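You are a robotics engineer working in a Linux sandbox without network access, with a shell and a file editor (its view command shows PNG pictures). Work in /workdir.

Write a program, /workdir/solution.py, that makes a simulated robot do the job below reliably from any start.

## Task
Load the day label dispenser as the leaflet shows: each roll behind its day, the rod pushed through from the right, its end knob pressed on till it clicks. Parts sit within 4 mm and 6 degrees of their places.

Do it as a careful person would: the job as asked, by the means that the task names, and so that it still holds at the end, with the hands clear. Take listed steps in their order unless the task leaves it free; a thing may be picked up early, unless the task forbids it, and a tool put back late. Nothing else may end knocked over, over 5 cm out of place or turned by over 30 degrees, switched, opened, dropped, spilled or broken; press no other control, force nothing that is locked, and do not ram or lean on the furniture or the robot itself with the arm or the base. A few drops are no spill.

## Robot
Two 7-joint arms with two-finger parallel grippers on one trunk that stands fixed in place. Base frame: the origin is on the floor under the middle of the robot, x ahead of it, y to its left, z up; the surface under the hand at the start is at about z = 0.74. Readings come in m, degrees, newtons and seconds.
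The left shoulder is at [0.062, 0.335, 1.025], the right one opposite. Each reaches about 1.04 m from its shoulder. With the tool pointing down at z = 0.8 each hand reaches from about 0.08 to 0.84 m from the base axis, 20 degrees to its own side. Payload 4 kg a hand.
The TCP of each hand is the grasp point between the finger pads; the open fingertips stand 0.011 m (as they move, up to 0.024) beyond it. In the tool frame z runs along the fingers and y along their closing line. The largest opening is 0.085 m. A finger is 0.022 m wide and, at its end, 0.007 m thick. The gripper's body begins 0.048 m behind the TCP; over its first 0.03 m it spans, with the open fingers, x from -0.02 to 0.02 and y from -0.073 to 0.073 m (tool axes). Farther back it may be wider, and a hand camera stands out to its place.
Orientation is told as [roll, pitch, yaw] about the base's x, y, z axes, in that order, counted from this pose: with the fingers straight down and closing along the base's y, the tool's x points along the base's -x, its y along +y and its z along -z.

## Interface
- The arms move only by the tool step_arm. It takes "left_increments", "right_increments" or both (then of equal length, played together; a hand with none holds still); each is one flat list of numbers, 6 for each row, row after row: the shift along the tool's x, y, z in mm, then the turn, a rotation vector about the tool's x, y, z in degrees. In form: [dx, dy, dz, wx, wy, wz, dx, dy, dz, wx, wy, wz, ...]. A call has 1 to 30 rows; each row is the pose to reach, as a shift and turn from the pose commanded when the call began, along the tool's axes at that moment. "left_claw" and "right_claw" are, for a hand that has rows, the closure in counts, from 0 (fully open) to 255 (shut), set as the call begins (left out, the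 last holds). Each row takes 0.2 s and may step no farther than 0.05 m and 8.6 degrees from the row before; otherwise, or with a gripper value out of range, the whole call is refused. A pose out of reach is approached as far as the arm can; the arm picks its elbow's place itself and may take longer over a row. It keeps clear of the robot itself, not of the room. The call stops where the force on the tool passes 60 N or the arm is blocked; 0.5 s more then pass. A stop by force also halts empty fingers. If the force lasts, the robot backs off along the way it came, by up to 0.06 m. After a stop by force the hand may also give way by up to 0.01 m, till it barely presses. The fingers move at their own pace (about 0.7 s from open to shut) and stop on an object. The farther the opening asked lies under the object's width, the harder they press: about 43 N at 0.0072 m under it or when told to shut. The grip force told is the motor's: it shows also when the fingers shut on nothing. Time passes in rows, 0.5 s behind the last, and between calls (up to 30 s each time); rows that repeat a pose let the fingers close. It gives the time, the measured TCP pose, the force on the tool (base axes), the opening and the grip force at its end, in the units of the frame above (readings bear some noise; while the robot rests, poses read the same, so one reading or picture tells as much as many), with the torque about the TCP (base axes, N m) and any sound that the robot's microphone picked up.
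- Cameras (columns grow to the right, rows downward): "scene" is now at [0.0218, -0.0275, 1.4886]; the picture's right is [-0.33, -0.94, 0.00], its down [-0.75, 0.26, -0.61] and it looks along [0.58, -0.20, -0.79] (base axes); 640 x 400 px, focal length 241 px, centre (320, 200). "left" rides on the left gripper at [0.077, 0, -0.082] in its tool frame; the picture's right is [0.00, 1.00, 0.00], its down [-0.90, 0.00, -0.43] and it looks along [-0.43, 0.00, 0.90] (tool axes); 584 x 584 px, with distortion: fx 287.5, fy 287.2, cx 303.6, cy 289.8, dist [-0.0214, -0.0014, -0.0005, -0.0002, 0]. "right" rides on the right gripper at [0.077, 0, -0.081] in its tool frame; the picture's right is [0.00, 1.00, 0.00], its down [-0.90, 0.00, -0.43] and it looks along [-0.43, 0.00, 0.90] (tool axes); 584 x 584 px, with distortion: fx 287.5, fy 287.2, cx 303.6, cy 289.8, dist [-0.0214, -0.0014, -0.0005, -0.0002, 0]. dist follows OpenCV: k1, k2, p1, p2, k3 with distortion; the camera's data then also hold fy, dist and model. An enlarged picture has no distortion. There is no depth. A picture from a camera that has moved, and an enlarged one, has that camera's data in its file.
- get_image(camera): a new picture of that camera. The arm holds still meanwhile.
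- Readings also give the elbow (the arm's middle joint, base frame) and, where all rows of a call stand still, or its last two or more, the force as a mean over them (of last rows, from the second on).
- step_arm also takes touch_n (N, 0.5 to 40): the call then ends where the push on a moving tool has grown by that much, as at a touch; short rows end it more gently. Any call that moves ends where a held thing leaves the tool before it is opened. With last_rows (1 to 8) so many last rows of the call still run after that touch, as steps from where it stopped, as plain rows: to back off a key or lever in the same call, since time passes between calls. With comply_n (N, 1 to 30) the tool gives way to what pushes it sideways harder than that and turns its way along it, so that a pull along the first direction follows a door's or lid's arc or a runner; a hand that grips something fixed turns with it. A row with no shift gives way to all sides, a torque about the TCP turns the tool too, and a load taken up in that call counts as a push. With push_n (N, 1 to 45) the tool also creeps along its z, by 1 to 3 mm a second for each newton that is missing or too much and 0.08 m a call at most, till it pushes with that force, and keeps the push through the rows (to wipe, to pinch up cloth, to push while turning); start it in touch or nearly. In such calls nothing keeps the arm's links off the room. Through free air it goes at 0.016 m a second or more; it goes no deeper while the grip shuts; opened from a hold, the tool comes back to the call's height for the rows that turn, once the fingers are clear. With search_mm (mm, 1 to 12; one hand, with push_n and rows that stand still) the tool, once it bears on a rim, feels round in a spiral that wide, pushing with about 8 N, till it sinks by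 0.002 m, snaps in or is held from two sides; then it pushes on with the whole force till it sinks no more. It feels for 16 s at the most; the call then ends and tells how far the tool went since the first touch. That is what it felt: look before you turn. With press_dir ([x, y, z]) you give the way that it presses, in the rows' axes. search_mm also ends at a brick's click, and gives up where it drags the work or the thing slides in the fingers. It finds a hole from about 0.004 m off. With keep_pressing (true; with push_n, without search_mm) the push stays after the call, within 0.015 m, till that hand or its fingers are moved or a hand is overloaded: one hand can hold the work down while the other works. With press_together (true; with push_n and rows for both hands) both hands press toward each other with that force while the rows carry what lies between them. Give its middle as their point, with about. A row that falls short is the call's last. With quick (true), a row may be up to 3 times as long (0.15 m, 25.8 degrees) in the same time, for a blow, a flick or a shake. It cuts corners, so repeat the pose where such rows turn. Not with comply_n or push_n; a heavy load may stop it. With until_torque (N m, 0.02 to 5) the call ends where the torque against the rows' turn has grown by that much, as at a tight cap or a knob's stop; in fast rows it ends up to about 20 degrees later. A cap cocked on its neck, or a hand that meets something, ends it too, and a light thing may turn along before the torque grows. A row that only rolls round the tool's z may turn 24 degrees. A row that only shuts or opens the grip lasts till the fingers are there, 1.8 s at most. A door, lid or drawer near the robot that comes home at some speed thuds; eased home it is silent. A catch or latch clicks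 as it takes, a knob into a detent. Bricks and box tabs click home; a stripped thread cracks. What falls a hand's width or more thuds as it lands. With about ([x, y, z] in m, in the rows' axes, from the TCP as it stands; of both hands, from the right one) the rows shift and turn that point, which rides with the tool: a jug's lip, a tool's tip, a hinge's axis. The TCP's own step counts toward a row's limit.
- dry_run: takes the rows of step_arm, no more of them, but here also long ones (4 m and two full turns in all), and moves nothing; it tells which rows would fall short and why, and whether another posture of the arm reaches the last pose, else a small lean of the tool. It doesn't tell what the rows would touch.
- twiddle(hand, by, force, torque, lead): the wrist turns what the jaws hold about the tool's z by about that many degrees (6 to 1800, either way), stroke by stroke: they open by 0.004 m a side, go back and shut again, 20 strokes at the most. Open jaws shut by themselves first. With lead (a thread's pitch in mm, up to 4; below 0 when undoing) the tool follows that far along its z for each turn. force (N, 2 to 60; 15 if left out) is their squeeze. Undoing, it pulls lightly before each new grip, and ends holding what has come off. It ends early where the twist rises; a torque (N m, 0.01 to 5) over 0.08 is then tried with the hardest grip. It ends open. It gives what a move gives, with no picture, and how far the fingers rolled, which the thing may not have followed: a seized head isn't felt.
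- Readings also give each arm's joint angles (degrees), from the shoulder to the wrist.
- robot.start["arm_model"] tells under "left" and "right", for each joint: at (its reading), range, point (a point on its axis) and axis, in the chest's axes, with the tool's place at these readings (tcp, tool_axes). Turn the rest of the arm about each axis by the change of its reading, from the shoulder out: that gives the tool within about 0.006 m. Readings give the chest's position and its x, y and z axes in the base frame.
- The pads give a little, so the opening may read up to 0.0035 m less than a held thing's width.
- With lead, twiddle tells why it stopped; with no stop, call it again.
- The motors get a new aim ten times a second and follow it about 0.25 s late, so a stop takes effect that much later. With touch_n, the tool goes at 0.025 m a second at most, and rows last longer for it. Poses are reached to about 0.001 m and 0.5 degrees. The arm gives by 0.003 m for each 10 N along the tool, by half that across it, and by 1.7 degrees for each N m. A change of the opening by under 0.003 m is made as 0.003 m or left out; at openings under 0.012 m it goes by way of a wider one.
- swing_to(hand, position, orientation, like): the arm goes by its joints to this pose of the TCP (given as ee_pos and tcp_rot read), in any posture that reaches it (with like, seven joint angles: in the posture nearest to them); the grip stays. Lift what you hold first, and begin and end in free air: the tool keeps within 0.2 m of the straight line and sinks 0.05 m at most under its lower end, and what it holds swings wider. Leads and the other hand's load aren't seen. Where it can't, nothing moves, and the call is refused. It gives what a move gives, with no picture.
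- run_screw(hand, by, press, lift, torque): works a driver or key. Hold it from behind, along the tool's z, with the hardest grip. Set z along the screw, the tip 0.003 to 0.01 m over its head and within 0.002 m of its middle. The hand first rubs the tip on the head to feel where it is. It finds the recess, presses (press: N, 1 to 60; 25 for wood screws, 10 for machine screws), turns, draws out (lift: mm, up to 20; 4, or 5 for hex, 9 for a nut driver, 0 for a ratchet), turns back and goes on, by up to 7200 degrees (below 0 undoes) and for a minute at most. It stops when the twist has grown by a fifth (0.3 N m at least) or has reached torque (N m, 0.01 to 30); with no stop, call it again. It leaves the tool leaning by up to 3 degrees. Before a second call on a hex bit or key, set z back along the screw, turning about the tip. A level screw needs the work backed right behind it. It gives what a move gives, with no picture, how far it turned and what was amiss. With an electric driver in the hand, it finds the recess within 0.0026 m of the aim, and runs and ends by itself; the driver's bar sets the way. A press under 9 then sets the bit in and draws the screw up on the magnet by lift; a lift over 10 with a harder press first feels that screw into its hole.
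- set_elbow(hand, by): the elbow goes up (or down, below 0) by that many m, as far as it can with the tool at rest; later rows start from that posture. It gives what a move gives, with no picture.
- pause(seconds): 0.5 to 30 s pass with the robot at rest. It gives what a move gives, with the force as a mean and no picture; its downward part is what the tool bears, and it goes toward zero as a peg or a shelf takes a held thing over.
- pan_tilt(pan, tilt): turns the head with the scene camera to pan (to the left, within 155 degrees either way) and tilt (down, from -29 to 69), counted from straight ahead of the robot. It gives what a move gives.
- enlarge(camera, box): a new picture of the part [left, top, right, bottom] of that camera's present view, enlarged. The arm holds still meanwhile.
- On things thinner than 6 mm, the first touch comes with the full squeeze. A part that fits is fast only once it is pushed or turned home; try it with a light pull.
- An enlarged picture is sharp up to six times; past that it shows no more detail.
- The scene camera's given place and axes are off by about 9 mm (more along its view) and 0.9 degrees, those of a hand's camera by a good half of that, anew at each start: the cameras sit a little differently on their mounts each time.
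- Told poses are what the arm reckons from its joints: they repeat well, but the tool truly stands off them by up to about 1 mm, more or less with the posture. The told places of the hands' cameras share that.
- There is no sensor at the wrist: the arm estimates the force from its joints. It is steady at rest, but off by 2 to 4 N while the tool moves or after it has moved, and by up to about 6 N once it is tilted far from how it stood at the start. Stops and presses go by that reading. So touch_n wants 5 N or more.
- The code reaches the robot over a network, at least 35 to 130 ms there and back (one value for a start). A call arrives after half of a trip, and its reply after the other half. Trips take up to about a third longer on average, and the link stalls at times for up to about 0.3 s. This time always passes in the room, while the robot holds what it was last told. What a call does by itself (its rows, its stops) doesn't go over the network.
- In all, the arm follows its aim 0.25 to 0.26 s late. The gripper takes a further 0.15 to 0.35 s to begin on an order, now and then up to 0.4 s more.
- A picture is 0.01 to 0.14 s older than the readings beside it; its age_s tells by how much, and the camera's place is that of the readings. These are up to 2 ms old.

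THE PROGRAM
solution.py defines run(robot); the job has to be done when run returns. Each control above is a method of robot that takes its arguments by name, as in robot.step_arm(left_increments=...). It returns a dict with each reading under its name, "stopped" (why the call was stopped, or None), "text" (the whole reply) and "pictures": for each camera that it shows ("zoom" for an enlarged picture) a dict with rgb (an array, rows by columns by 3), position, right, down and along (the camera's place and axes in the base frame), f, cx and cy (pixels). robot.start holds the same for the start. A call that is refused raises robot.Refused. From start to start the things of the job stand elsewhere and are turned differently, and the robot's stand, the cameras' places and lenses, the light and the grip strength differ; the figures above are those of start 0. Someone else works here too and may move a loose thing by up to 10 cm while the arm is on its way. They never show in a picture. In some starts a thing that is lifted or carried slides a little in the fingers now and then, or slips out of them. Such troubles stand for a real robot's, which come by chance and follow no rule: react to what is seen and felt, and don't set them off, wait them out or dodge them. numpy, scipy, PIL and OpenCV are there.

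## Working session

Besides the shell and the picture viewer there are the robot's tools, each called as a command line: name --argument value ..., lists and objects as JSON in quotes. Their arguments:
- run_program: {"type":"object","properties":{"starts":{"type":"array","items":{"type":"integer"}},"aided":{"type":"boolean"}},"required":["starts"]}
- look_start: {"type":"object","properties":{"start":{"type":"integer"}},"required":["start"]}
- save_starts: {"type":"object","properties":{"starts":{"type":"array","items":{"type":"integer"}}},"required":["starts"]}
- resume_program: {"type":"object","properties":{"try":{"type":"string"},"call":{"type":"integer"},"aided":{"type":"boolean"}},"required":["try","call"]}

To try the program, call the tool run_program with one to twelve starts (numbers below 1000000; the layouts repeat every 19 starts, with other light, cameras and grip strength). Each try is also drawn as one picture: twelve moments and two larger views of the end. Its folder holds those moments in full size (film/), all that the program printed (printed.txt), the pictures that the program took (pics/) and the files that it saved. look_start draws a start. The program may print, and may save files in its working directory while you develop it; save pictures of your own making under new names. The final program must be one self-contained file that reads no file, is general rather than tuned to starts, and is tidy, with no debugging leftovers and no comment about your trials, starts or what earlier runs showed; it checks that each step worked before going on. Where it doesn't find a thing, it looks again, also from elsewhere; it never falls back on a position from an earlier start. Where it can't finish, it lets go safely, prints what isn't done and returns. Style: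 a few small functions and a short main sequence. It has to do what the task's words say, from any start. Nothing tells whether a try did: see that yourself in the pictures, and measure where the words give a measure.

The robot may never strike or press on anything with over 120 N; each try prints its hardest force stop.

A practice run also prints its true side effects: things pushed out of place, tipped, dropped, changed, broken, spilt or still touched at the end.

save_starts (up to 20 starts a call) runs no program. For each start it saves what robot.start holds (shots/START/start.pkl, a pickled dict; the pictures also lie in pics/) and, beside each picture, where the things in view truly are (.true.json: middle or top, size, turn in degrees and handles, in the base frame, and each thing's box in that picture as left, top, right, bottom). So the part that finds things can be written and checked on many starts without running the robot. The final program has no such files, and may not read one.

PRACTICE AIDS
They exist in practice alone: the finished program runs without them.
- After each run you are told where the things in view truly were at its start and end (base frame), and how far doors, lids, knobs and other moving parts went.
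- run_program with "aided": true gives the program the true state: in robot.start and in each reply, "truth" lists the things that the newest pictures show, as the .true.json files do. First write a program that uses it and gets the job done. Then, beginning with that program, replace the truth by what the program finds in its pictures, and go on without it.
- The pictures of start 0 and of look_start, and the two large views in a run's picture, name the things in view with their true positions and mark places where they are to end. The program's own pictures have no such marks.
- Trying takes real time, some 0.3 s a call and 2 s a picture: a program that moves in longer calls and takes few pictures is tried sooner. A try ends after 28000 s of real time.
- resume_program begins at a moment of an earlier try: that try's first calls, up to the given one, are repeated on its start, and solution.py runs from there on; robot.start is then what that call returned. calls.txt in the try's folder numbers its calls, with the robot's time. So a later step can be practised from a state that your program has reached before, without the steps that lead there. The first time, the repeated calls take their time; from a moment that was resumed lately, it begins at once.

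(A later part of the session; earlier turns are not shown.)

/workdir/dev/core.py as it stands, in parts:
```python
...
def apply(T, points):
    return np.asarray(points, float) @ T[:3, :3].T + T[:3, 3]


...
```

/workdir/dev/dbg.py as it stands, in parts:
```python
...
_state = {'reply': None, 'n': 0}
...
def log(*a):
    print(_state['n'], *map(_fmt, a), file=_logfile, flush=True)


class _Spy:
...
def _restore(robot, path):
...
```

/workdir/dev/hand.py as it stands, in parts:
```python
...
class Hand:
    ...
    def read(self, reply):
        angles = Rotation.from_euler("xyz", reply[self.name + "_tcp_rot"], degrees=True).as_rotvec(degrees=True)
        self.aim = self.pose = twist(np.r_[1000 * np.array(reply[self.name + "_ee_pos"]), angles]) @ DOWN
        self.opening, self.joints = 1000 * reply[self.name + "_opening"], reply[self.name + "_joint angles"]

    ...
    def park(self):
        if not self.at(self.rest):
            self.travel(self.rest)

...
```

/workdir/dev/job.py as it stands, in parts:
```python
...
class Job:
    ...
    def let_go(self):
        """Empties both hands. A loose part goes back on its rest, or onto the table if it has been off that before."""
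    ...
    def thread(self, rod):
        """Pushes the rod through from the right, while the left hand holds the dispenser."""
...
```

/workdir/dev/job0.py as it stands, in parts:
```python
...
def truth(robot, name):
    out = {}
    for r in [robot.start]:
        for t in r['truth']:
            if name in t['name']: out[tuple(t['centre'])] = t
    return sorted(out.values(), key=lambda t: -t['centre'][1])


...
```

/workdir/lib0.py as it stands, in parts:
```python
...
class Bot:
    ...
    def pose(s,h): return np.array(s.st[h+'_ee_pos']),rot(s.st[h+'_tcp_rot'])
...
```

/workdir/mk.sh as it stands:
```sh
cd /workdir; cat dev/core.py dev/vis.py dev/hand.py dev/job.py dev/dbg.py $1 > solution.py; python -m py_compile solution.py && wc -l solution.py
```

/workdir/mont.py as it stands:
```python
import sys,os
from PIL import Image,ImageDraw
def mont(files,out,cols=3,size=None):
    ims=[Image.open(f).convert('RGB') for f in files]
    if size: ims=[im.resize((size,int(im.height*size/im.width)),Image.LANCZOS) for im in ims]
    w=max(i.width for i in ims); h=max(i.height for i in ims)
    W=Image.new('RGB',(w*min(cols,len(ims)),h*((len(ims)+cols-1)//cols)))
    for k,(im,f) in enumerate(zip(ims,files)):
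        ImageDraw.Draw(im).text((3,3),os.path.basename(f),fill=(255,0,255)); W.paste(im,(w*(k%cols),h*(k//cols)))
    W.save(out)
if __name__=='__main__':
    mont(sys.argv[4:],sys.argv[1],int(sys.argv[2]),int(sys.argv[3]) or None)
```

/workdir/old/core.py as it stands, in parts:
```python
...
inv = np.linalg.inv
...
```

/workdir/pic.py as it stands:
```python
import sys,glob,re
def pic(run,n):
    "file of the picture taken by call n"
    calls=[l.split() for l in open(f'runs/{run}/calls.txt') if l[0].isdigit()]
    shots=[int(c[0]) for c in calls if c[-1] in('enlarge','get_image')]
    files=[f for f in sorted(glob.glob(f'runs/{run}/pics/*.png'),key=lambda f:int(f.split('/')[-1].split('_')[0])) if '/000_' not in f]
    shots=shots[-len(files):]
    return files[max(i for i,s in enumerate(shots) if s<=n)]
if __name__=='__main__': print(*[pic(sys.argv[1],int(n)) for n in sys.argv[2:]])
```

```bash
cd /workdir; cut -c1-230 runs/031_start11/log.txt; tail -5 runs/031_start11/truth.txt | cut -c1-200;  grep -h "" runs/030_start11/truth.txt | tail -30 | head -0
```

```text
4 choose knob False [left 24 6.7] [683.5 415.3 759.8 0.00 0.00 3.3]
7 sight left 1.00 [601.8 185.1 739.9 0.00 0.00 -9.8]
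9 hover knob left 24 6.7 0.93 [683.8 415.3 760.9 0.00 0.00 3.1] [0.35 -0.04 1.13 0.00 0.00 -0.15]
11 reach knob [-0.64 -0.38 0.44 0.10 0.20 0.01]
12 grip 23.8
17 reach rod [0.18 0.47 0.44 -0.12 -0.00 -0.25]
18 grip 22.3
19 held knob 0.92 23.8 [-0.45 -0.03 0.27 -0.32 0.01 0.13]
20 TRUE rod off [-0.90 -6.1 -0.92] at [600.0 173.0 777.0] 170.0 90 22.3
22 touch [0 0] 0.76
23 pinch 1.20 [[0.17 128.7 56.5] [0.70 -135.5 50.3]] [[-2.4 1.8 2.4] [-2.1 -2.4 0.00]] [28.5 19.5] [[nser [-8.8 -0.65 28.1] 0] [ rod [0.29 -12.3 37.1] 90] [knob [-0.11 125.7 37.1] 90]]
24 pinch 1.20 [[0.46 128.8 56.5] [0.86 -134.7 50.7]] [[-2.5 2.9 2.7] [-2.2 -1.7 -0.10]] [28.0 20.2] [[nser [-8.8 -0.65 28.1] 0] [ rod [0.12 -11.3 37.1] 90] [knob [-0.11 125.7 37.1] 90]]
25 pinch 1.20 [[0.38 128.7 56.6] [1.00 -134.3 50.8]] [[-1.6 5.3 2.0] [-2.6 -2.6 0.70]] [27.9 20.7] [[nser [-8.8 -0.65 28.1] 0] [ rod [0.94 -10.1 37.1] 90] [knob [-0.11 125.7 37.1] 90]]
26 pinch 1.20 [[0.38 128.7 56.6] [1.00 -134.3 50.8]] [[-1.8 6.3 1.9] [-3.3 -4.7 1.20]] [28.5 19.5] [[nser [-8.8 -0.65 28.1] 0] [ rod [0.94 -10.1 37.1] 90] [knob [-0.11 125.7 37.1] 90]]
27 pinch 1.20 [[0.28 128.7 56.6] [0.99 -134.2 50.8]] [[-2.2 7.2 2.6] [-3.6 -6.4 1.50]] [28.8 21.1] [[nser [-8.8 -0.65 28.1] 0] [ rod [0.94 -10.1 37.1] 90] [knob [-0.11 125.7 37.1] 90]]
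28 pinch 1.20 [[0.28 128.7 56.6] [0.99 -134.2 50.8]] [[-2.0 8.4 2.5] [-3.7 -7.7 2.0]] [27.8 20.2] [[nser [-8.8 -0.65 28.1] 0] [ rod [0.94 -10.1 37.1] 90] [knob [-0.11 125.7 37.1] 90]]
29 pinch 1.20 [[0.28 128.7 56.6] [0.99 -134.2 50.8]] [[-0.45 9.7 1.8] [-4.1 -9.1 2.7]] [28.1 20.2] [[nser [-8.8 -0.65 28.1] 0] [ rod [0.94 -10.1 37.1] 90] [knob [-0.11 125.7 37.1] 90]]
30 pinch 1.20 [[0.18 128.6 56.6] [1.09 -134.2 50.9]] [[-0.79 11.6 1.7] [-5.9 -12.8 4.2]] [28.4 20.4] [[nser [-8.8 -0.65 28.1] 0] [ rod [0.94 -10.1 37.1] 90] [knob [-0.11 125.7 37.1] 89]]
31 pinch 1.20 [[0.18 128.6 56.6] [1.07 -134.1 50.9]] [[-1.01 12.9 1.7] [-5.5 -14.3 4.5]] [28.0 28.3] [[nser [-8.8 -0.65 28.1] 0] [ rod [0.94 -10.1 37.1] 90] [knob [-0.11 125.7 37.1] 90]]
32 pinch 1.20 [[0.20 128.5 56.6] [1.07 -134.1 50.9]] [[-1.29 14.0 1.8] [-5.8 -15.6 4.7]] [28.4 28.6] [[nser [-8.8 -0.65 28.1] 0] [ rod [0.94 -10.1 37.1] 90] [knob [-0.11 125.7 37.1] 90]]
33 pinch 1.20 [[0.20 128.5 56.6] [1.07 -134.1 50.9]] [[-1.40 15.2 1.6] [-5.9 -17.6 5.8]] [28.8 28.1] [[nser [-8.8 -0.65 28.1] 0] [ rod [0.94 -10.1 37.1] 90] [knob [-0.11 125.7 37.1] 90]]
34 pinch 1.20 [[0.22 128.5 56.6] [1.30 -133.7 50.8]] [[-0.09 16.4 1.50] [-5.9 -18.6 5.2]] [28.4 28.2] [[nser [-8.8 -0.65 28.1] 0] [ rod [0.94 -10.1 37.1] 90] [knob [-0.11 125.7 37.1] 90]]
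35 pinch 1.20 [[0.14 128.3 56.6] [1.30 -133.7 50.8]] [[-0.19 17.6 1.20] [-8.4 -22.6 7.1]] [28.0 28.2] [[nser [-8.8 -0.65 28.1] 0] [ rod [0.94 -10.1 37.1] 90] [knob [-0.11 125.7 37.1] 90]]
36 pinch 1.20 [[0.01 127.9 56.5] [1.40 -133.6 50.8]] [[-0.28 18.7 1.00] [-8.4 -24.2 7.6]] [28.7 28.8] [[nser [-8.8 -0.65 28.1] 0] [ rod [0.94 -10.1 37.1] 90] [knob [-0.11 125.7 37.1] 90]]
37 pinch 1.20 [[0.02 127.8 56.5] [1.40 -133.6 50.8]] [[-0.55 19.7 1.00] [-8.8 -25.8 7.9]] [27.8 28.5] [[nser [-8.8 -0.65 28.1] 0] [ rod [0.94 -10.1 37.1] 90] [knob [-0.11 125.7 37.1] 90]]
38 pinch 1.20 [[0.04 127.7 56.5] [1.48 -133.5 50.8]] [[0.52 22.3 0.70] [-9.0 -27.2 8.5]] [28.3 28.3] [[nser [-8.8 -0.65 28.1] 0] [ rod [0.94 -10.1 37.1] 90] [knob [-0.11 125.7 37.1] 90]]
39 pinch 1.20 [[-0.04 127.6 56.5] [1.48 -133.5 50.8]] [[0.24 23.4 0.60] [-9.3 -28.8 8.7]] [28.7 28.3] [[nser [-8.8 -0.65 28.1] 0] [ rod [0.94 -10.1 37.1] 90] [knob [-0.11 125.7 37.1] 90]]
40 pinch 1.20 [[-0.02 127.5 56.5] [1.6 -133.5 50.8]] [[0.07 24.4 0.50] [-11.0 -31.0 9.8]] [28.6 28.9] [[nser [-8.8 -0.65 28.1] 0] [ rod [0.94 -10.1 37.1] 90] [knob [-0.11 125.7 37.1] 90]]
40 press 18 False
41 pinch -23.6 [[0.92 128.5 56.1] [0.95 -137.0 50.3]] [[-1.8 -2.9 3.1] [-0.66 2.6 -2.0]] [28.4 28.3] [[nser [-8.8 -0.65 28.1] 0] [ rod [0.46 -13.3 37.1] 90] [knob [0.87 125.8 37.1] 92]]
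2 [('label dispenser', [0.593, 0.186, 0.768], -100.0, 0), ('roll divider', [0.614, 0.261, 0.788], -99.0, 0), ('roll divider', [0.61, 0.23, 0.788], -99.0, 0), ('roll divider', [0.604, 0.199, 0.788], -1
4 [('label dispenser', [0.593, 0.186, 0.768], -100.0, 0), ('roll divider', [0.614, 0.261, 0.788], -99.0, 0), ('roll divider', [0.61, 0.23, 0.788], -99.0, 0), ('roll divider', [0.604, 0.199, 0.788], -1
7 [('label dispenser', [0.593, 0.186, 0.768], -100.0, 0), ('roll divider', [0.614, 0.261, 0.788], -99.0, 0), ('roll divider', [0.61, 0.23, 0.788], -99.0, 0), ('roll divider', [0.604, 0.199, 0.788], -1
9 [('label dispenser', [0.593, 0.186, 0.768], -100.0, 0), ('roll divider', [0.614, 0.261, 0.788], -99.0, 0), ('roll divider', [0.61, 0.23, 0.788], -99.0, 0), ('roll divider', [0.604, 0.199, 0.788], -1
19 [('label dispenser', [0.593, 0.186, 0.768], -100.0, 0), ('roll divider', [0.614, 0.261, 0.788], -99.0, 0), ('roll divider', [0.61, 0.23, 0.788], -99.0, 0), ('roll divider', [0.604, 0.199, 0.788], -
```

```bash
cd /workdir; cat > dev/t.py <<'EOF'


def _watch(r):
    job = _state.get('job')
    if job and r.get('truth') and 'left_ee_pos' in r:
        ps = []
        for h in job.hands:
            p = copy(h); p.read(r); ps.append(np.r_[apply(inv(job.base), p.pose[:3, 3]), p.opening, (np.array(r[h.name + '_wrist_force']) @ job.base[:3, :3])[1]])
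        out = [(t['name'][-4:], apply(inv(job.base), 1000 * np.array(t['centre']))) for t in r['truth'] if t['name'] in ('dispenser rod', 'end knob', 'label dispenser')]
        log('w', ps, out)


def run(robot):
    job = _restore(_Spy(robot), STATE)
    job.thread(job.rod)
    job.let_go()
    job.right.park()
STATE = '/workdir/runs/030_start11/state332.pkl'
EOF
sh mk.sh dev/t.py
```

```text
1398 solution.py
```

resume_program --try "030_start11" --call 332 --aided true

```text
start 11: the program ran to its end; ended at 577 s after 29 calls; force stops 0; side effects: none; picture: runs/032_start11/film.png
truly, at the start (base frame, m): label dispenser middle [0.592, 0.182, 0.768], turned -100.0 degrees; roll divider middle [0.561, -0.079, 0.786], turned -116.0 degrees; roll divider middle [0.542, -0.117, 0.786], turned -116.0 degrees; roll divider middle [0.524, -0.154, 0.786], turned -116.0 degrees; roll divider middle [0.505, -0.192, 0.786], turned -116.0 degrees; roll divider middle [0.487, -0.23, 0.786], turned -116.0 degrees; roll divider middle [0.468, -0.268, 0.786], turned -116.0 degrees; monday label roll middle [0.428, 0.215, 0.773], turned 0.0 degrees; tuesday label roll middle [0.425, 0.047, 0.773], turned 0.0 degrees; wednesday label roll middle [0.431, 0.383, 0.773], turned 0.0 degrees; thursday label roll middle [0.426, 0.103, 0.773], turned 0.0 degrees; friday label roll middle [0.43, 0.327, 0.773], turned 0.0 degrees; saturday label roll middle [0.427, 0.159, 0.773], turned 0.0 degrees; sunday label roll middle [0.429, 0.271, 0.773], turned 0.0 degrees; dispenser rod middle [0.694, -0.127, 0.767], turned -170.0 degrees; end knob middle [0.685, 0.414, 0.76], turned 3.0 degrees
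truly, at the end (base frame, m): label dispenser middle [0.593, 0.185, 0.768], turned -100.0 degrees; roll divider middle [0.615, 0.26, 0.788], turned -100.0 degrees; roll divider middle [0.61, 0.229, 0.788], turned -100.0 degrees; roll divider middle [0.605, 0.199, 0.788], turned -100.0 degrees; roll divider middle [0.6, 0.168, 0.788], turned -100.0 degrees; roll divider middle [0.594, 0.137, 0.788], turned -100.0 degrees; roll divider middle [0.589, 0.107, 0.788], turned -100.0 degrees; monday label roll middle [0.617, 0.274, 0.776], turned -10.0 degrees; tuesday label roll middle [0.612, 0.245, 0.776], turned 170.0 degrees; wednesday label roll middle [0.607, 0.214, 0.776], turned -11.0 degrees; thursday label roll middle [0.599, 0.182, 0.776], turned -10.0 degrees; friday label roll middle [0.598, 0.152, 0.776], turned 170.0 degrees; saturday label roll middle [0.592, 0.122, 0.776], turned 171.0 degrees; sunday label roll middle [0.588, 0.091, 0.776], turned 169.0 degrees; dispenser rod middle [0.6, 0.175, 0.777], turned 170.0 degrees; end knob middle [0.685, 0.414, 0.76], turned 3.0 degrees
```

```bash
cd /workdir; tail -22 runs/032_start11/log.txt | cut -c1-200
```

```text
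12 w [[-262.7 218.4 240.6 58.7 0.25] [189.0 -406.8 39.7 22.7 1.34]] [[nser [-10.1 0.96 28.8]] [ rod [144.2 -284.5 27.8]] [knob [41.0 245.6 20.8]]]
12 grip 22.7
13 w [[-262.7 218.4 240.6 58.7 0.16] [189.0 -406.9 59.4 22.7 0.41]] [[nser [-10.1 0.96 28.8]] [ rod [144.4 -285.5 46.8]] [knob [41.0 245.6 20.8]]]
14 w [[-262.7 218.6 240.5 58.7 -2.0] [24.4 -388.1 61.0 22.7 0.73]] [[nser [-10.1 0.96 28.8]] [ rod [23.7 -258.1 49.8]] [knob [41.0 245.6 20.8]]]
15 w [[0.09 112.0 84.2 85.0 -2.0] [24.3 -388.0 61.2 22.7 0.75]] [[nser [-10.1 0.96 28.8]] [ rod [23.7 -258.1 49.8]] [knob [41.0 245.6 20.8]]]
16 w [[0.78 113.3 70.3 85.0 0.01] [24.2 -388.0 61.2 22.7 0.75]] [[nser [-10.1 0.96 28.8]] [ rod [23.7 -258.1 49.8]] [knob [41.0 245.6 20.8]]]
17 w [[-0.02 112.6 33.8 85.0 -2.1] [24.3 -388.1 61.2 22.7 0.87]] [[nser [-10.1 0.96 28.8]] [ rod [23.7 -258.1 49.8]] [knob [41.0 245.6 20.8]]]
17 reach dispenser [-0.37 -0.02 1.05 0.20 -0.20 0.14]
18 w [[-0.03 112.7 34.1 74.2 -1.6] [24.3 -388.1 61.2 22.7 0.67]] [[nser [-10.1 0.96 28.8]] [ rod [23.7 -258.1 49.8]] [knob [41.0 245.6 20.8]]]
18 grip 74.2
19 held rod 0.85 22.7 [0.08 -0.72 0.35 -0.03 -0.00 -0.08]
20 bush 1.00 [0.31 0.00 0.50 0.00 0.00 0.00]
21 w [[-0.35 112.8 33.7 74.2 -0.01] [0.57 -383.4 51.2 22.7 -0.16]] [[nser [-10.1 0.96 28.8]] [ rod [-0.48 -253.3 39.8]] [knob [41.0 245.6 20.8]]]
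22 w [[0.04 113.5 33.8 74.2 -0.57] [0.42 -363.1 50.8 22.7 2.3]] [[nser [-10.1 0.96 28.8]] [ rod [-0.04 -232.9 38.8]] [knob [41.0 245.6 20.8]]]
23 w [[-0.43 114.4 33.5 74.2 1.46] [0.55 -245.4 50.8 22.7 1.16]] [[nser [-10.4 2.9 28.8]] [ rod [0.37 -115.0 38.8]] [knob [41.0 245.6 20.8]]]
24 w [[-0.71 114.8 33.3 74.2 4.3] [0.12 -134.8 50.9 22.7 -0.49]] [[nser [-9.6 4.1 28.8]] [ rod [-0.78 -5.5 38.8]] [knob [41.0 245.6 20.8]]]
24 rod [0 0] -0.28
25 w [[-0.71 114.8 33.4 74.2 3.9] [0.02 -134.8 50.8 31.7 -0.61]] [[nser [-9.6 4.1 28.8]] [ rod [-0.96 -4.5 37.8]] [knob [41.0 245.6 20.8]]]
26 w [[-0.52 114.9 33.7 74.2 4.0] [-0.65 -153.9 91.4 31.7 1.8]] [[nser [-9.6 4.1 28.8]] [ rod [-0.96 -4.5 37.8]] [knob [41.0 245.6 20.8]]]
27 w [[-0.61 114.9 33.5 82.1 -1.6] [-0.42 -154.0 91.4 31.7 1.9]] [[nser [-9.6 4.1 28.8]] [ rod [-0.96 -4.5 37.8]] [knob [41.0 245.6 20.8]]]
28 w [[-0.59 114.2 79.1 82.1 -3.0] [-0.42 -154.0 91.3 31.7 1.9]] [[nser [-9.6 4.1 28.8]] [ rod [-0.96 -4.5 37.8]] [knob [41.0 245.6 20.8]]]
29 w [[-0.62 113.7 78.6 82.1 -2.4] [-110.3 -648.9 241.5 31.7 1.7]] [[nser [-9.6 4.1 28.8]] [ rod [-0.96 -4.5 37.8]] [knob [41.0 245.6 20.8]]]
```

```bash
cd /workdir; grep -E "sight|unwind|align|STOP" runs/030_start5/log.txt | cut -c1-140; sed -n '/425 reach/,$p' runs/030_start5/log.txt | cut -c1-140; for s in 0 1 2 3 4 9 10 11 13; do echo $s $(grep sight runs/030_start$s/log.txt | awk '{print $5,$6}' | tr -d '[' | sed -n '1p;$p' | tr '\n' ' ') $(grep sight runs/030_start$s/log.txt | tail -2 | head -1 | awk '{print $5,$6}') unwinds $(grep -c unwind runs/030_start$s/log.txt); done
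```

```text
14 unwind left [13.8 12.8 -1.7 136.7 10.9 2.8 -26.0] [16.5 4.6 -2.0 15.5 26.7 -88.0]
20 unwind left [-11.0 14.7 -20.2 131.1 11.4 7.3 72.0] [-54.6 -58.0 95.5 15.6 26.8 88.3]
114 sight left 1.00 [599.6 197.4 740.6 0.00 0.00 3.1]
134 sight left 1.00 [599.0 197.5 740.5 0.00 0.00 3.0]
157 sight left 1.00 [599.1 197.7 740.5 0.00 0.00 3.1]
177 sight left 1.00 [599.2 197.4 740.4 0.00 0.00 3.1]
201 sight right 1.00 [598.3 197.6 738.5 0.00 0.00 3.1]
225 sight left 1.00 [599.1 197.5 740.4 0.00 0.00 3.1]
231 unwind left [77.7 53.2 65.4 131.7 34.4 -33.2 0.40] [-53.1 6.4 -5.7 31.0 42.3 77.4]
239 sight left 0.61 [598.3 197.5 741.9 0.00 0.00 3.2]
254 sight right 0.64 [597.8 201.7 743.8 0.00 0.00 3.2]
258 sight right 1.00 [595.9 218.9 738.5 0.00 0.00 3.2]
279 sight left 1.00 [596.7 218.4 740.2 0.00 0.00 3.2]
299 sight left 1.00 [597.1 218.6 740.4 0.00 0.00 3.2]
319 sight left 1.00 [596.7 218.5 740.3 0.00 0.00 3.2]
339 sight left 1.00 [597.0 218.6 740.6 0.00 0.00 3.2]
359 sight left 1.00 [596.9 218.7 740.2 0.00 0.00 3.2]
380 sight left 1.00 [596.7 218.4 740.5 0.00 0.00 3.2]
400 sight left 1.00 [596.8 218.5 740.3 0.00 0.00 3.2]
421 sight right 1.00 [596.1 218.4 738.4 0.00 0.00 3.2]
445 sight left 1.00 [596.5 219.1 740.0 0.00 0.00 3.4]
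425 reach rod [0.47 0.20 0.59 0.18 -0.10 -0.04]
426 grip 22.7
431 reach dispenser [0.06 -0.05 0.45 0.00 0.00 -0.08]
432 grip 74.0
433 held rod 0.97 22.7 [-0.06 -0.96 0.50 -0.14 0.00 -0.03]
434 bush 1.00 [0.08 -0.00 0.86 0.00 0.00 0.00]
438 rod [0 0] -0.45
442 choose knob False [left 24 5.6] [563.2 365.1 760.0 0.00 0.00 -34.7]
445 sight left 1.00 [596.5 219.1 740.0 0.00 0.00 3.4]
447 hover knob left 24 5.6 0.93 [563.3 365.1 760.7 0.00 0.00 -34.7] [0.08 0.05 0.67 0.00 0.00 -0.06]
449 reach knob [-0.31 0.06 0.21 0.10 -0.20 -0.11]
450 grip 23.5
455 reach rod [0.18 -0.07 0.39 -0.24 -0.10 -0.09]
456 grip 22.4
457 held knob 0.94 23.5 [0.30 -0.08 0.22 0.12 -0.00 0.13]
460 touch [0 0] 0.88
469 SOUND heard: snap
469 press 9 True
0 571.1 -42.6 570.5 -38.8 [570.9 -42.5 unwinds 3
1 658.8 91.7 659.0 92.1 [659.9 91.5 unwinds 1
2 617.9 95.6 618.3 98.6 [617.8 96.0 unwinds 2
3 619.7 25.8 616.8 31.0 [617.5 26.0 unwinds 1
4 658.0 -74.8 657.4 -69.9 [658.1 -74.7 unwinds 1
9 546.3 174.8 546.1 179.6 [545.5 174.9 unwinds 3
10 613.9 31.4 612.7 35.3 [614.1 31.3 unwinds 1
11 601.9 181.4 602.4 184.9 [602.3 185.0 unwinds 2
13 579.4 65.4 579.8 65.5 [579.8 65.6 unwinds 2
```

```bash
cd /workdir; awk '$1>=218 && $1<=280' runs/030_start5/log.txt | cut -c1-150; python - <<'EOF'
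import ast
for l in open('runs/030_start5/truth.txt'):
    n,r=l.split(' ',1)
    if 220<int(n)<262:
        print(n,[(t[1],t[2]) for t in ast.literal_eval(r) if t[0]=='label dispenser'])
EOF
sed -n 226,262p runs/030_start5/calls.txt | tr '\n' ';'
```

```text
218 lower divider 5 0.54 [-0.40 0.25 0.54 -0.10 0.00 0.33]
222 check divider 5 0.96 [-0.35 -0.03 -0.36 0.02 -0.00 0.56]
222 choose divider 6 True [left 3 54.4] [590.3 123.5 825.8 31.1 -42.5 -77.3]
225 sight left 1.00 [599.1 197.5 740.4 0.00 0.00 3.1]
228 reach divider 6 [-0.39 -0.32 0.56 -0.10 -0.14 0.03]
229 grip 0.00
231 unwind left [77.7 53.2 65.4 131.7 34.4 -33.2 0.40] [-53.1 6.4 -5.7 31.0 42.3 77.4]
235 drag [-0.74 0.94 -12.5 0.00 0.00 -0.10] [-0.05 1.00 0.00]
236 dragged [-3.0 -39.1 -9.2 -1.00 0.40 0.20]
239 sight left 0.61 [598.3 197.5 741.9 0.00 0.00 3.2]
242 dividers [[[517.3 -77.1] 0.00] [[508.1 -98.0] 0.00] [[501.1 -140.8] 0.00] [[494.2 -183.6] 0.00] [[494.7 -227.6] 0.00] [[490.0 -277.4] 0.00] [[469.
243 spot divider 6 0.27 [633.1 -175.0 773.5 -77.3 33.4 13.0]
245 spot divider 6 0.00 [539.9 377.5 778.8 -26.8 -73.2 -18.0]
246 spot divider 6 0.42 [590.7 -165.5 809.5 -0.85 -59.9 -93.5]
247 spot divider 6 0.00 [485.3 64.9 756.8 -163.0 36.7 -56.9]
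248 spot divider 6 0.34 [672.7 -46.7 753.3 -132.1 -87.9 -4.6]
252 dividers [[[523.6 -78.1] 0.00] [[511.2 -91.1] 0.00] [[510.6 -145.6] 0.00] [[497.8 -186.8] 0.00] [[483.4 -218.3] 0.00] [[478.1 -268.4] 0.00] [[478.
252 choose divider 6 False [right 3 10.7] [478.5 -300.4 813.9 0.00 0.00 -8.6]
254 sight right 0.64 [597.8 201.7 743.8 0.00 0.00 3.2]
256 seek D 0.99 [596.5 219.4 739.5 -0.25 -1.42 3.3]
258 sight right 1.00 [595.9 218.9 738.5 0.00 0.00 3.2]
260 hover divider 6 right 3 10.7 1.00 [477.7 -301.2 812.6 0.00 0.00 -8.9] [-0.62 -0.98 -1.32 0.00 0.00 -0.33]
262 reach divider 6 [-0.62 -0.46 -0.31 -0.10 -0.00 0.09]
263 grip 2.7
266 strip 1.00 [0.05 -0.11 -0.12 0.00 0.00 0.08]
267 held divider 6 1.00 2.7 [0.10 1.22 0.00 0.08 -0.00 0.00]
271 hop [0 0] -0.09
272 lower divider 6 0.31 [-0.37 0.06 0.31 -0.02 0.00 0.15]
276 check divider 6 1.00 [-0.15 0.05 0.20 0.04 -0.00 -0.05]
276 choose Monday roll False [left 51 4.4] [416.6 234.4 772.9 0.00 0.00 6.7]
279 sight left 1.00 [596.7 218.4 740.2 0.00 0.00 3.2]
222 [([0.589, 0.196, 0.768], -87.0)]
225 [([0.589, 0.196, 0.768], -87.0)]
239 [([0.587, 0.217, 0.768], -87.0)]
241 [([0.587, 0.217, 0.768], -87.0)]
242 [([0.587, 0.217, 0.768], -87.0)]
243 [([0.587, 0.217, 0.768], -87.0)]
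244 [([0.587, 0.217, 0.768], -87.0)]
245 [([0.587, 0.217, 0.768], -87.0)]
246 [([0.587, 0.217, 0.768], -87.0)]
247 [([0.587, 0.217, 0.768], -87.0)]
248 [([0.587, 0.217, 0.768], -87.0)]
251 [([0.587, 0.217, 0.768], -87.0)]
252 [([0.587, 0.217, 0.768], -87.0)]
254 [([0.587, 0.217, 0.768], -87.0)]
256 [([0.587, 0.217, 0.768], -87.0)]
258 [([0.587, 0.217, 0.768], -87.0)]
260 [([0.587, 0.217, 0.768], -87.0)]
226 390.3 s step_arm;227 391.1 s step_arm;228 393.2 s step_arm;229 394.6 s step_arm;230 396.0 s step_arm;231 397.5 s step_arm;232 398.6 s step_arm;233 403.8 s swing_to;234 407.3 s step_arm;235 409.1 s step_arm;236 413.1 s step_arm;237 414.1 s step_arm;238 415.7 s step_arm;239 415.9 s enlarge;240 418.4 s step_arm;241 418.6 s get_image;242 419.4 s enlarge;243 421.3 s enlarge;244 422.3 s enlarge;245 423.7 s enlarge;246 425.1 s enlarge;247 426.5 s enlarge;248 427.8 s enlarge;249 431.8 s step_arm;250 435.4 s step_arm;251 435.5 s get_image;252 436.4 s enlarge;253 440.9 s step_arm;254 441.0 s enlarge;255 443.6 s step_arm;256 443.8 s get_image;257 448.6 s step_arm;258 448.7 s enlarge;259 452.6 s step_arm;260 452.8 s enlarge;261 453.9 s step_arm;262 456.1 s step_arm;
```

```bash
cd /workdir; awk '$1>=48 && $1<=112' runs/030_start5/log.txt | grep -vE "roll|knob|rod" | cut -c1-220
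```

```text
53 dividers [[[510.6 -95.7] 1.00] [[503.9 -137.4] 0.86] [[497.6 -179.3] 0.86] [[490.7 -219.3] 0.85] [[484.4 -261.3] 0.89] [[478.2 -303.0] 0.64] [[474.6 -310.5] 0.36]]
56 dividers [[[510.5 -95.7] 0.94] [[503.9 -135.9] 0.85] [[497.6 -177.8] 0.85] [[491.2 -219.8] 0.88] [[484.9 -261.7] 0.61] [[478.2 -301.7] 0.57] [[492.3 -324.9] 0.25]]
59 dividers [[[510.7 -96.1] 0.85] [[504.2 -136.2] 0.85] [[497.9 -178.1] 0.89] [[491.5 -220.1] 0.82] [[484.5 -259.7] 0.70] [[478.4 -301.6] 0.61] [[487.7 -324.1] 0.16]]
63 dividers [[[400.9 297.4] 0.00] [[400.5 290.0] 0.00] [[400.3 230.0] 0.40] [[408.2 201.7] 0.26] [[424.4 168.3] 0.30] [[452.3 101.3] 0.00] [[456.0 80.8] 0.00]]
66 dividers [[[392.3 336.7] 0.39] [[407.8 300.9] 0.29] [[404.5 235.8] 0.34] [[421.8 212.2] 0.29] [[425.8 178.1] 0.45] [[422.1 110.0] 0.00] [[432.2 94.6] 0.00]]
70 dividers [[[511.1 -95.8] 0.79] [[505.0 -137.2] 0.89] [[505.0 -137.3] 0.89] [[500.2 -179.9] 0.55] [[485.3 -261.0] 0.73] [[479.9 -264.0] 0.67] [[478.2 -304.4] 0.00]]
73 spot divider 6 0.00 [535.0 -305.0 841.9 -2.2 50.3 -135.0]
74 spot divider 6 0.00 [415.8 264.3 772.2 65.0 40.2 -1.33]
75 spot divider 6 0.55 [671.0 -66.3 836.8 -19.0 -50.0 -111.6]
80 dividers [[[411.8 521.3] 0.03] [[412.1 432.6] 0.15] [[390.1 396.1] 0.31] [[412.1 361.4] 0.27] [[410.3 346.5] 0.31] [[411.4 288.2] 0.24] [[382.6 257.4] 0.26]]
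81 spot divider 6 0.37 [808.2 346.2 813.2 -23.2 165.3 38.6]
83 spot divider 6 0.38 [833.5 390.6 847.2 35.8 -53.7 -112.5]
88 dividers [[[510.4 -95.9] 1.00] [[504.1 -137.5] 0.90] [[496.8 -177.5] 0.86] [[490.7 -219.5] 0.92] [[484.3 -261.3] 0.96] [[477.9 -302.1] 0.62] [[474.3 -320.3] 0.24]]
92 spot divider 6 0.62 [604.9 129.5 796.4 58.3 1.31 -83.2]
93 spot divider 6 0.56 [596.5 106.0 800.4 85.9 -7.2 59.3]
94 spot divider 6 0.57 [602.5 107.4 803.2 -13.9 32.7 -80.3]
98 study divider 6 0.76 [590.3 123.5 825.8 31.1 -42.5 -77.3]
112 choose divider 1 False [left 3 6.6] [510.6 -95.7 813.9 0.00 0.00 -9.1]
```

```bash
cd /workdir; cat ld.py; python mont.py /tmp/a.png 3 560 $(python pic.py 030_start5 53 56 88 92 96 98)
```

```text
exec(open('/workdir/dev/core.py').read()+open('/workdir/dev/vis.py').read())
from dv import load,loadrun
from PIL import Image
np.set_printoptions(precision=1,suppress=True,linewidth=200)
def draw(view, items, col=(255,0,255)):
    im=np.clip(view.rgb,0,255).astype(np.uint8).copy(); im[view.free==0]=im[view.free==0]//2+np.array([0,0,90],np.uint8)
    for bodies,T in items:
        for b in bodies:
            p,n=outline(view,b,T); uv=view.project(apply(T,p))
            for u,m in zip(uv,n): cv2.circle(im,tuple((u*16).round().astype(int).tolist()),12,col,-1,cv2.LINE_AA,4)
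    return im
def sheet(ims,cols=3,f='/tmp/a.png',size=None):
    if size: ims=[cv2.resize(i,(size,int(size*i.shape[0]/i.shape[1])),interpolation=cv2.INTER_AREA) for i in ims]
    h=max(i.shape[0] for i in ims); w=max(i.shape[1] for i in ims); W=np.zeros((h*((len(ims)+cols-1)//cols),w*cols,3),np.uint8)
    for k,i in enumerate(ims): W[h*(k//cols):h*(k//cols)+i.shape[0],w*(k%cols):w*(k%cols)+i.shape[1]]=i
    Image.fromarray(W).save(f)
```

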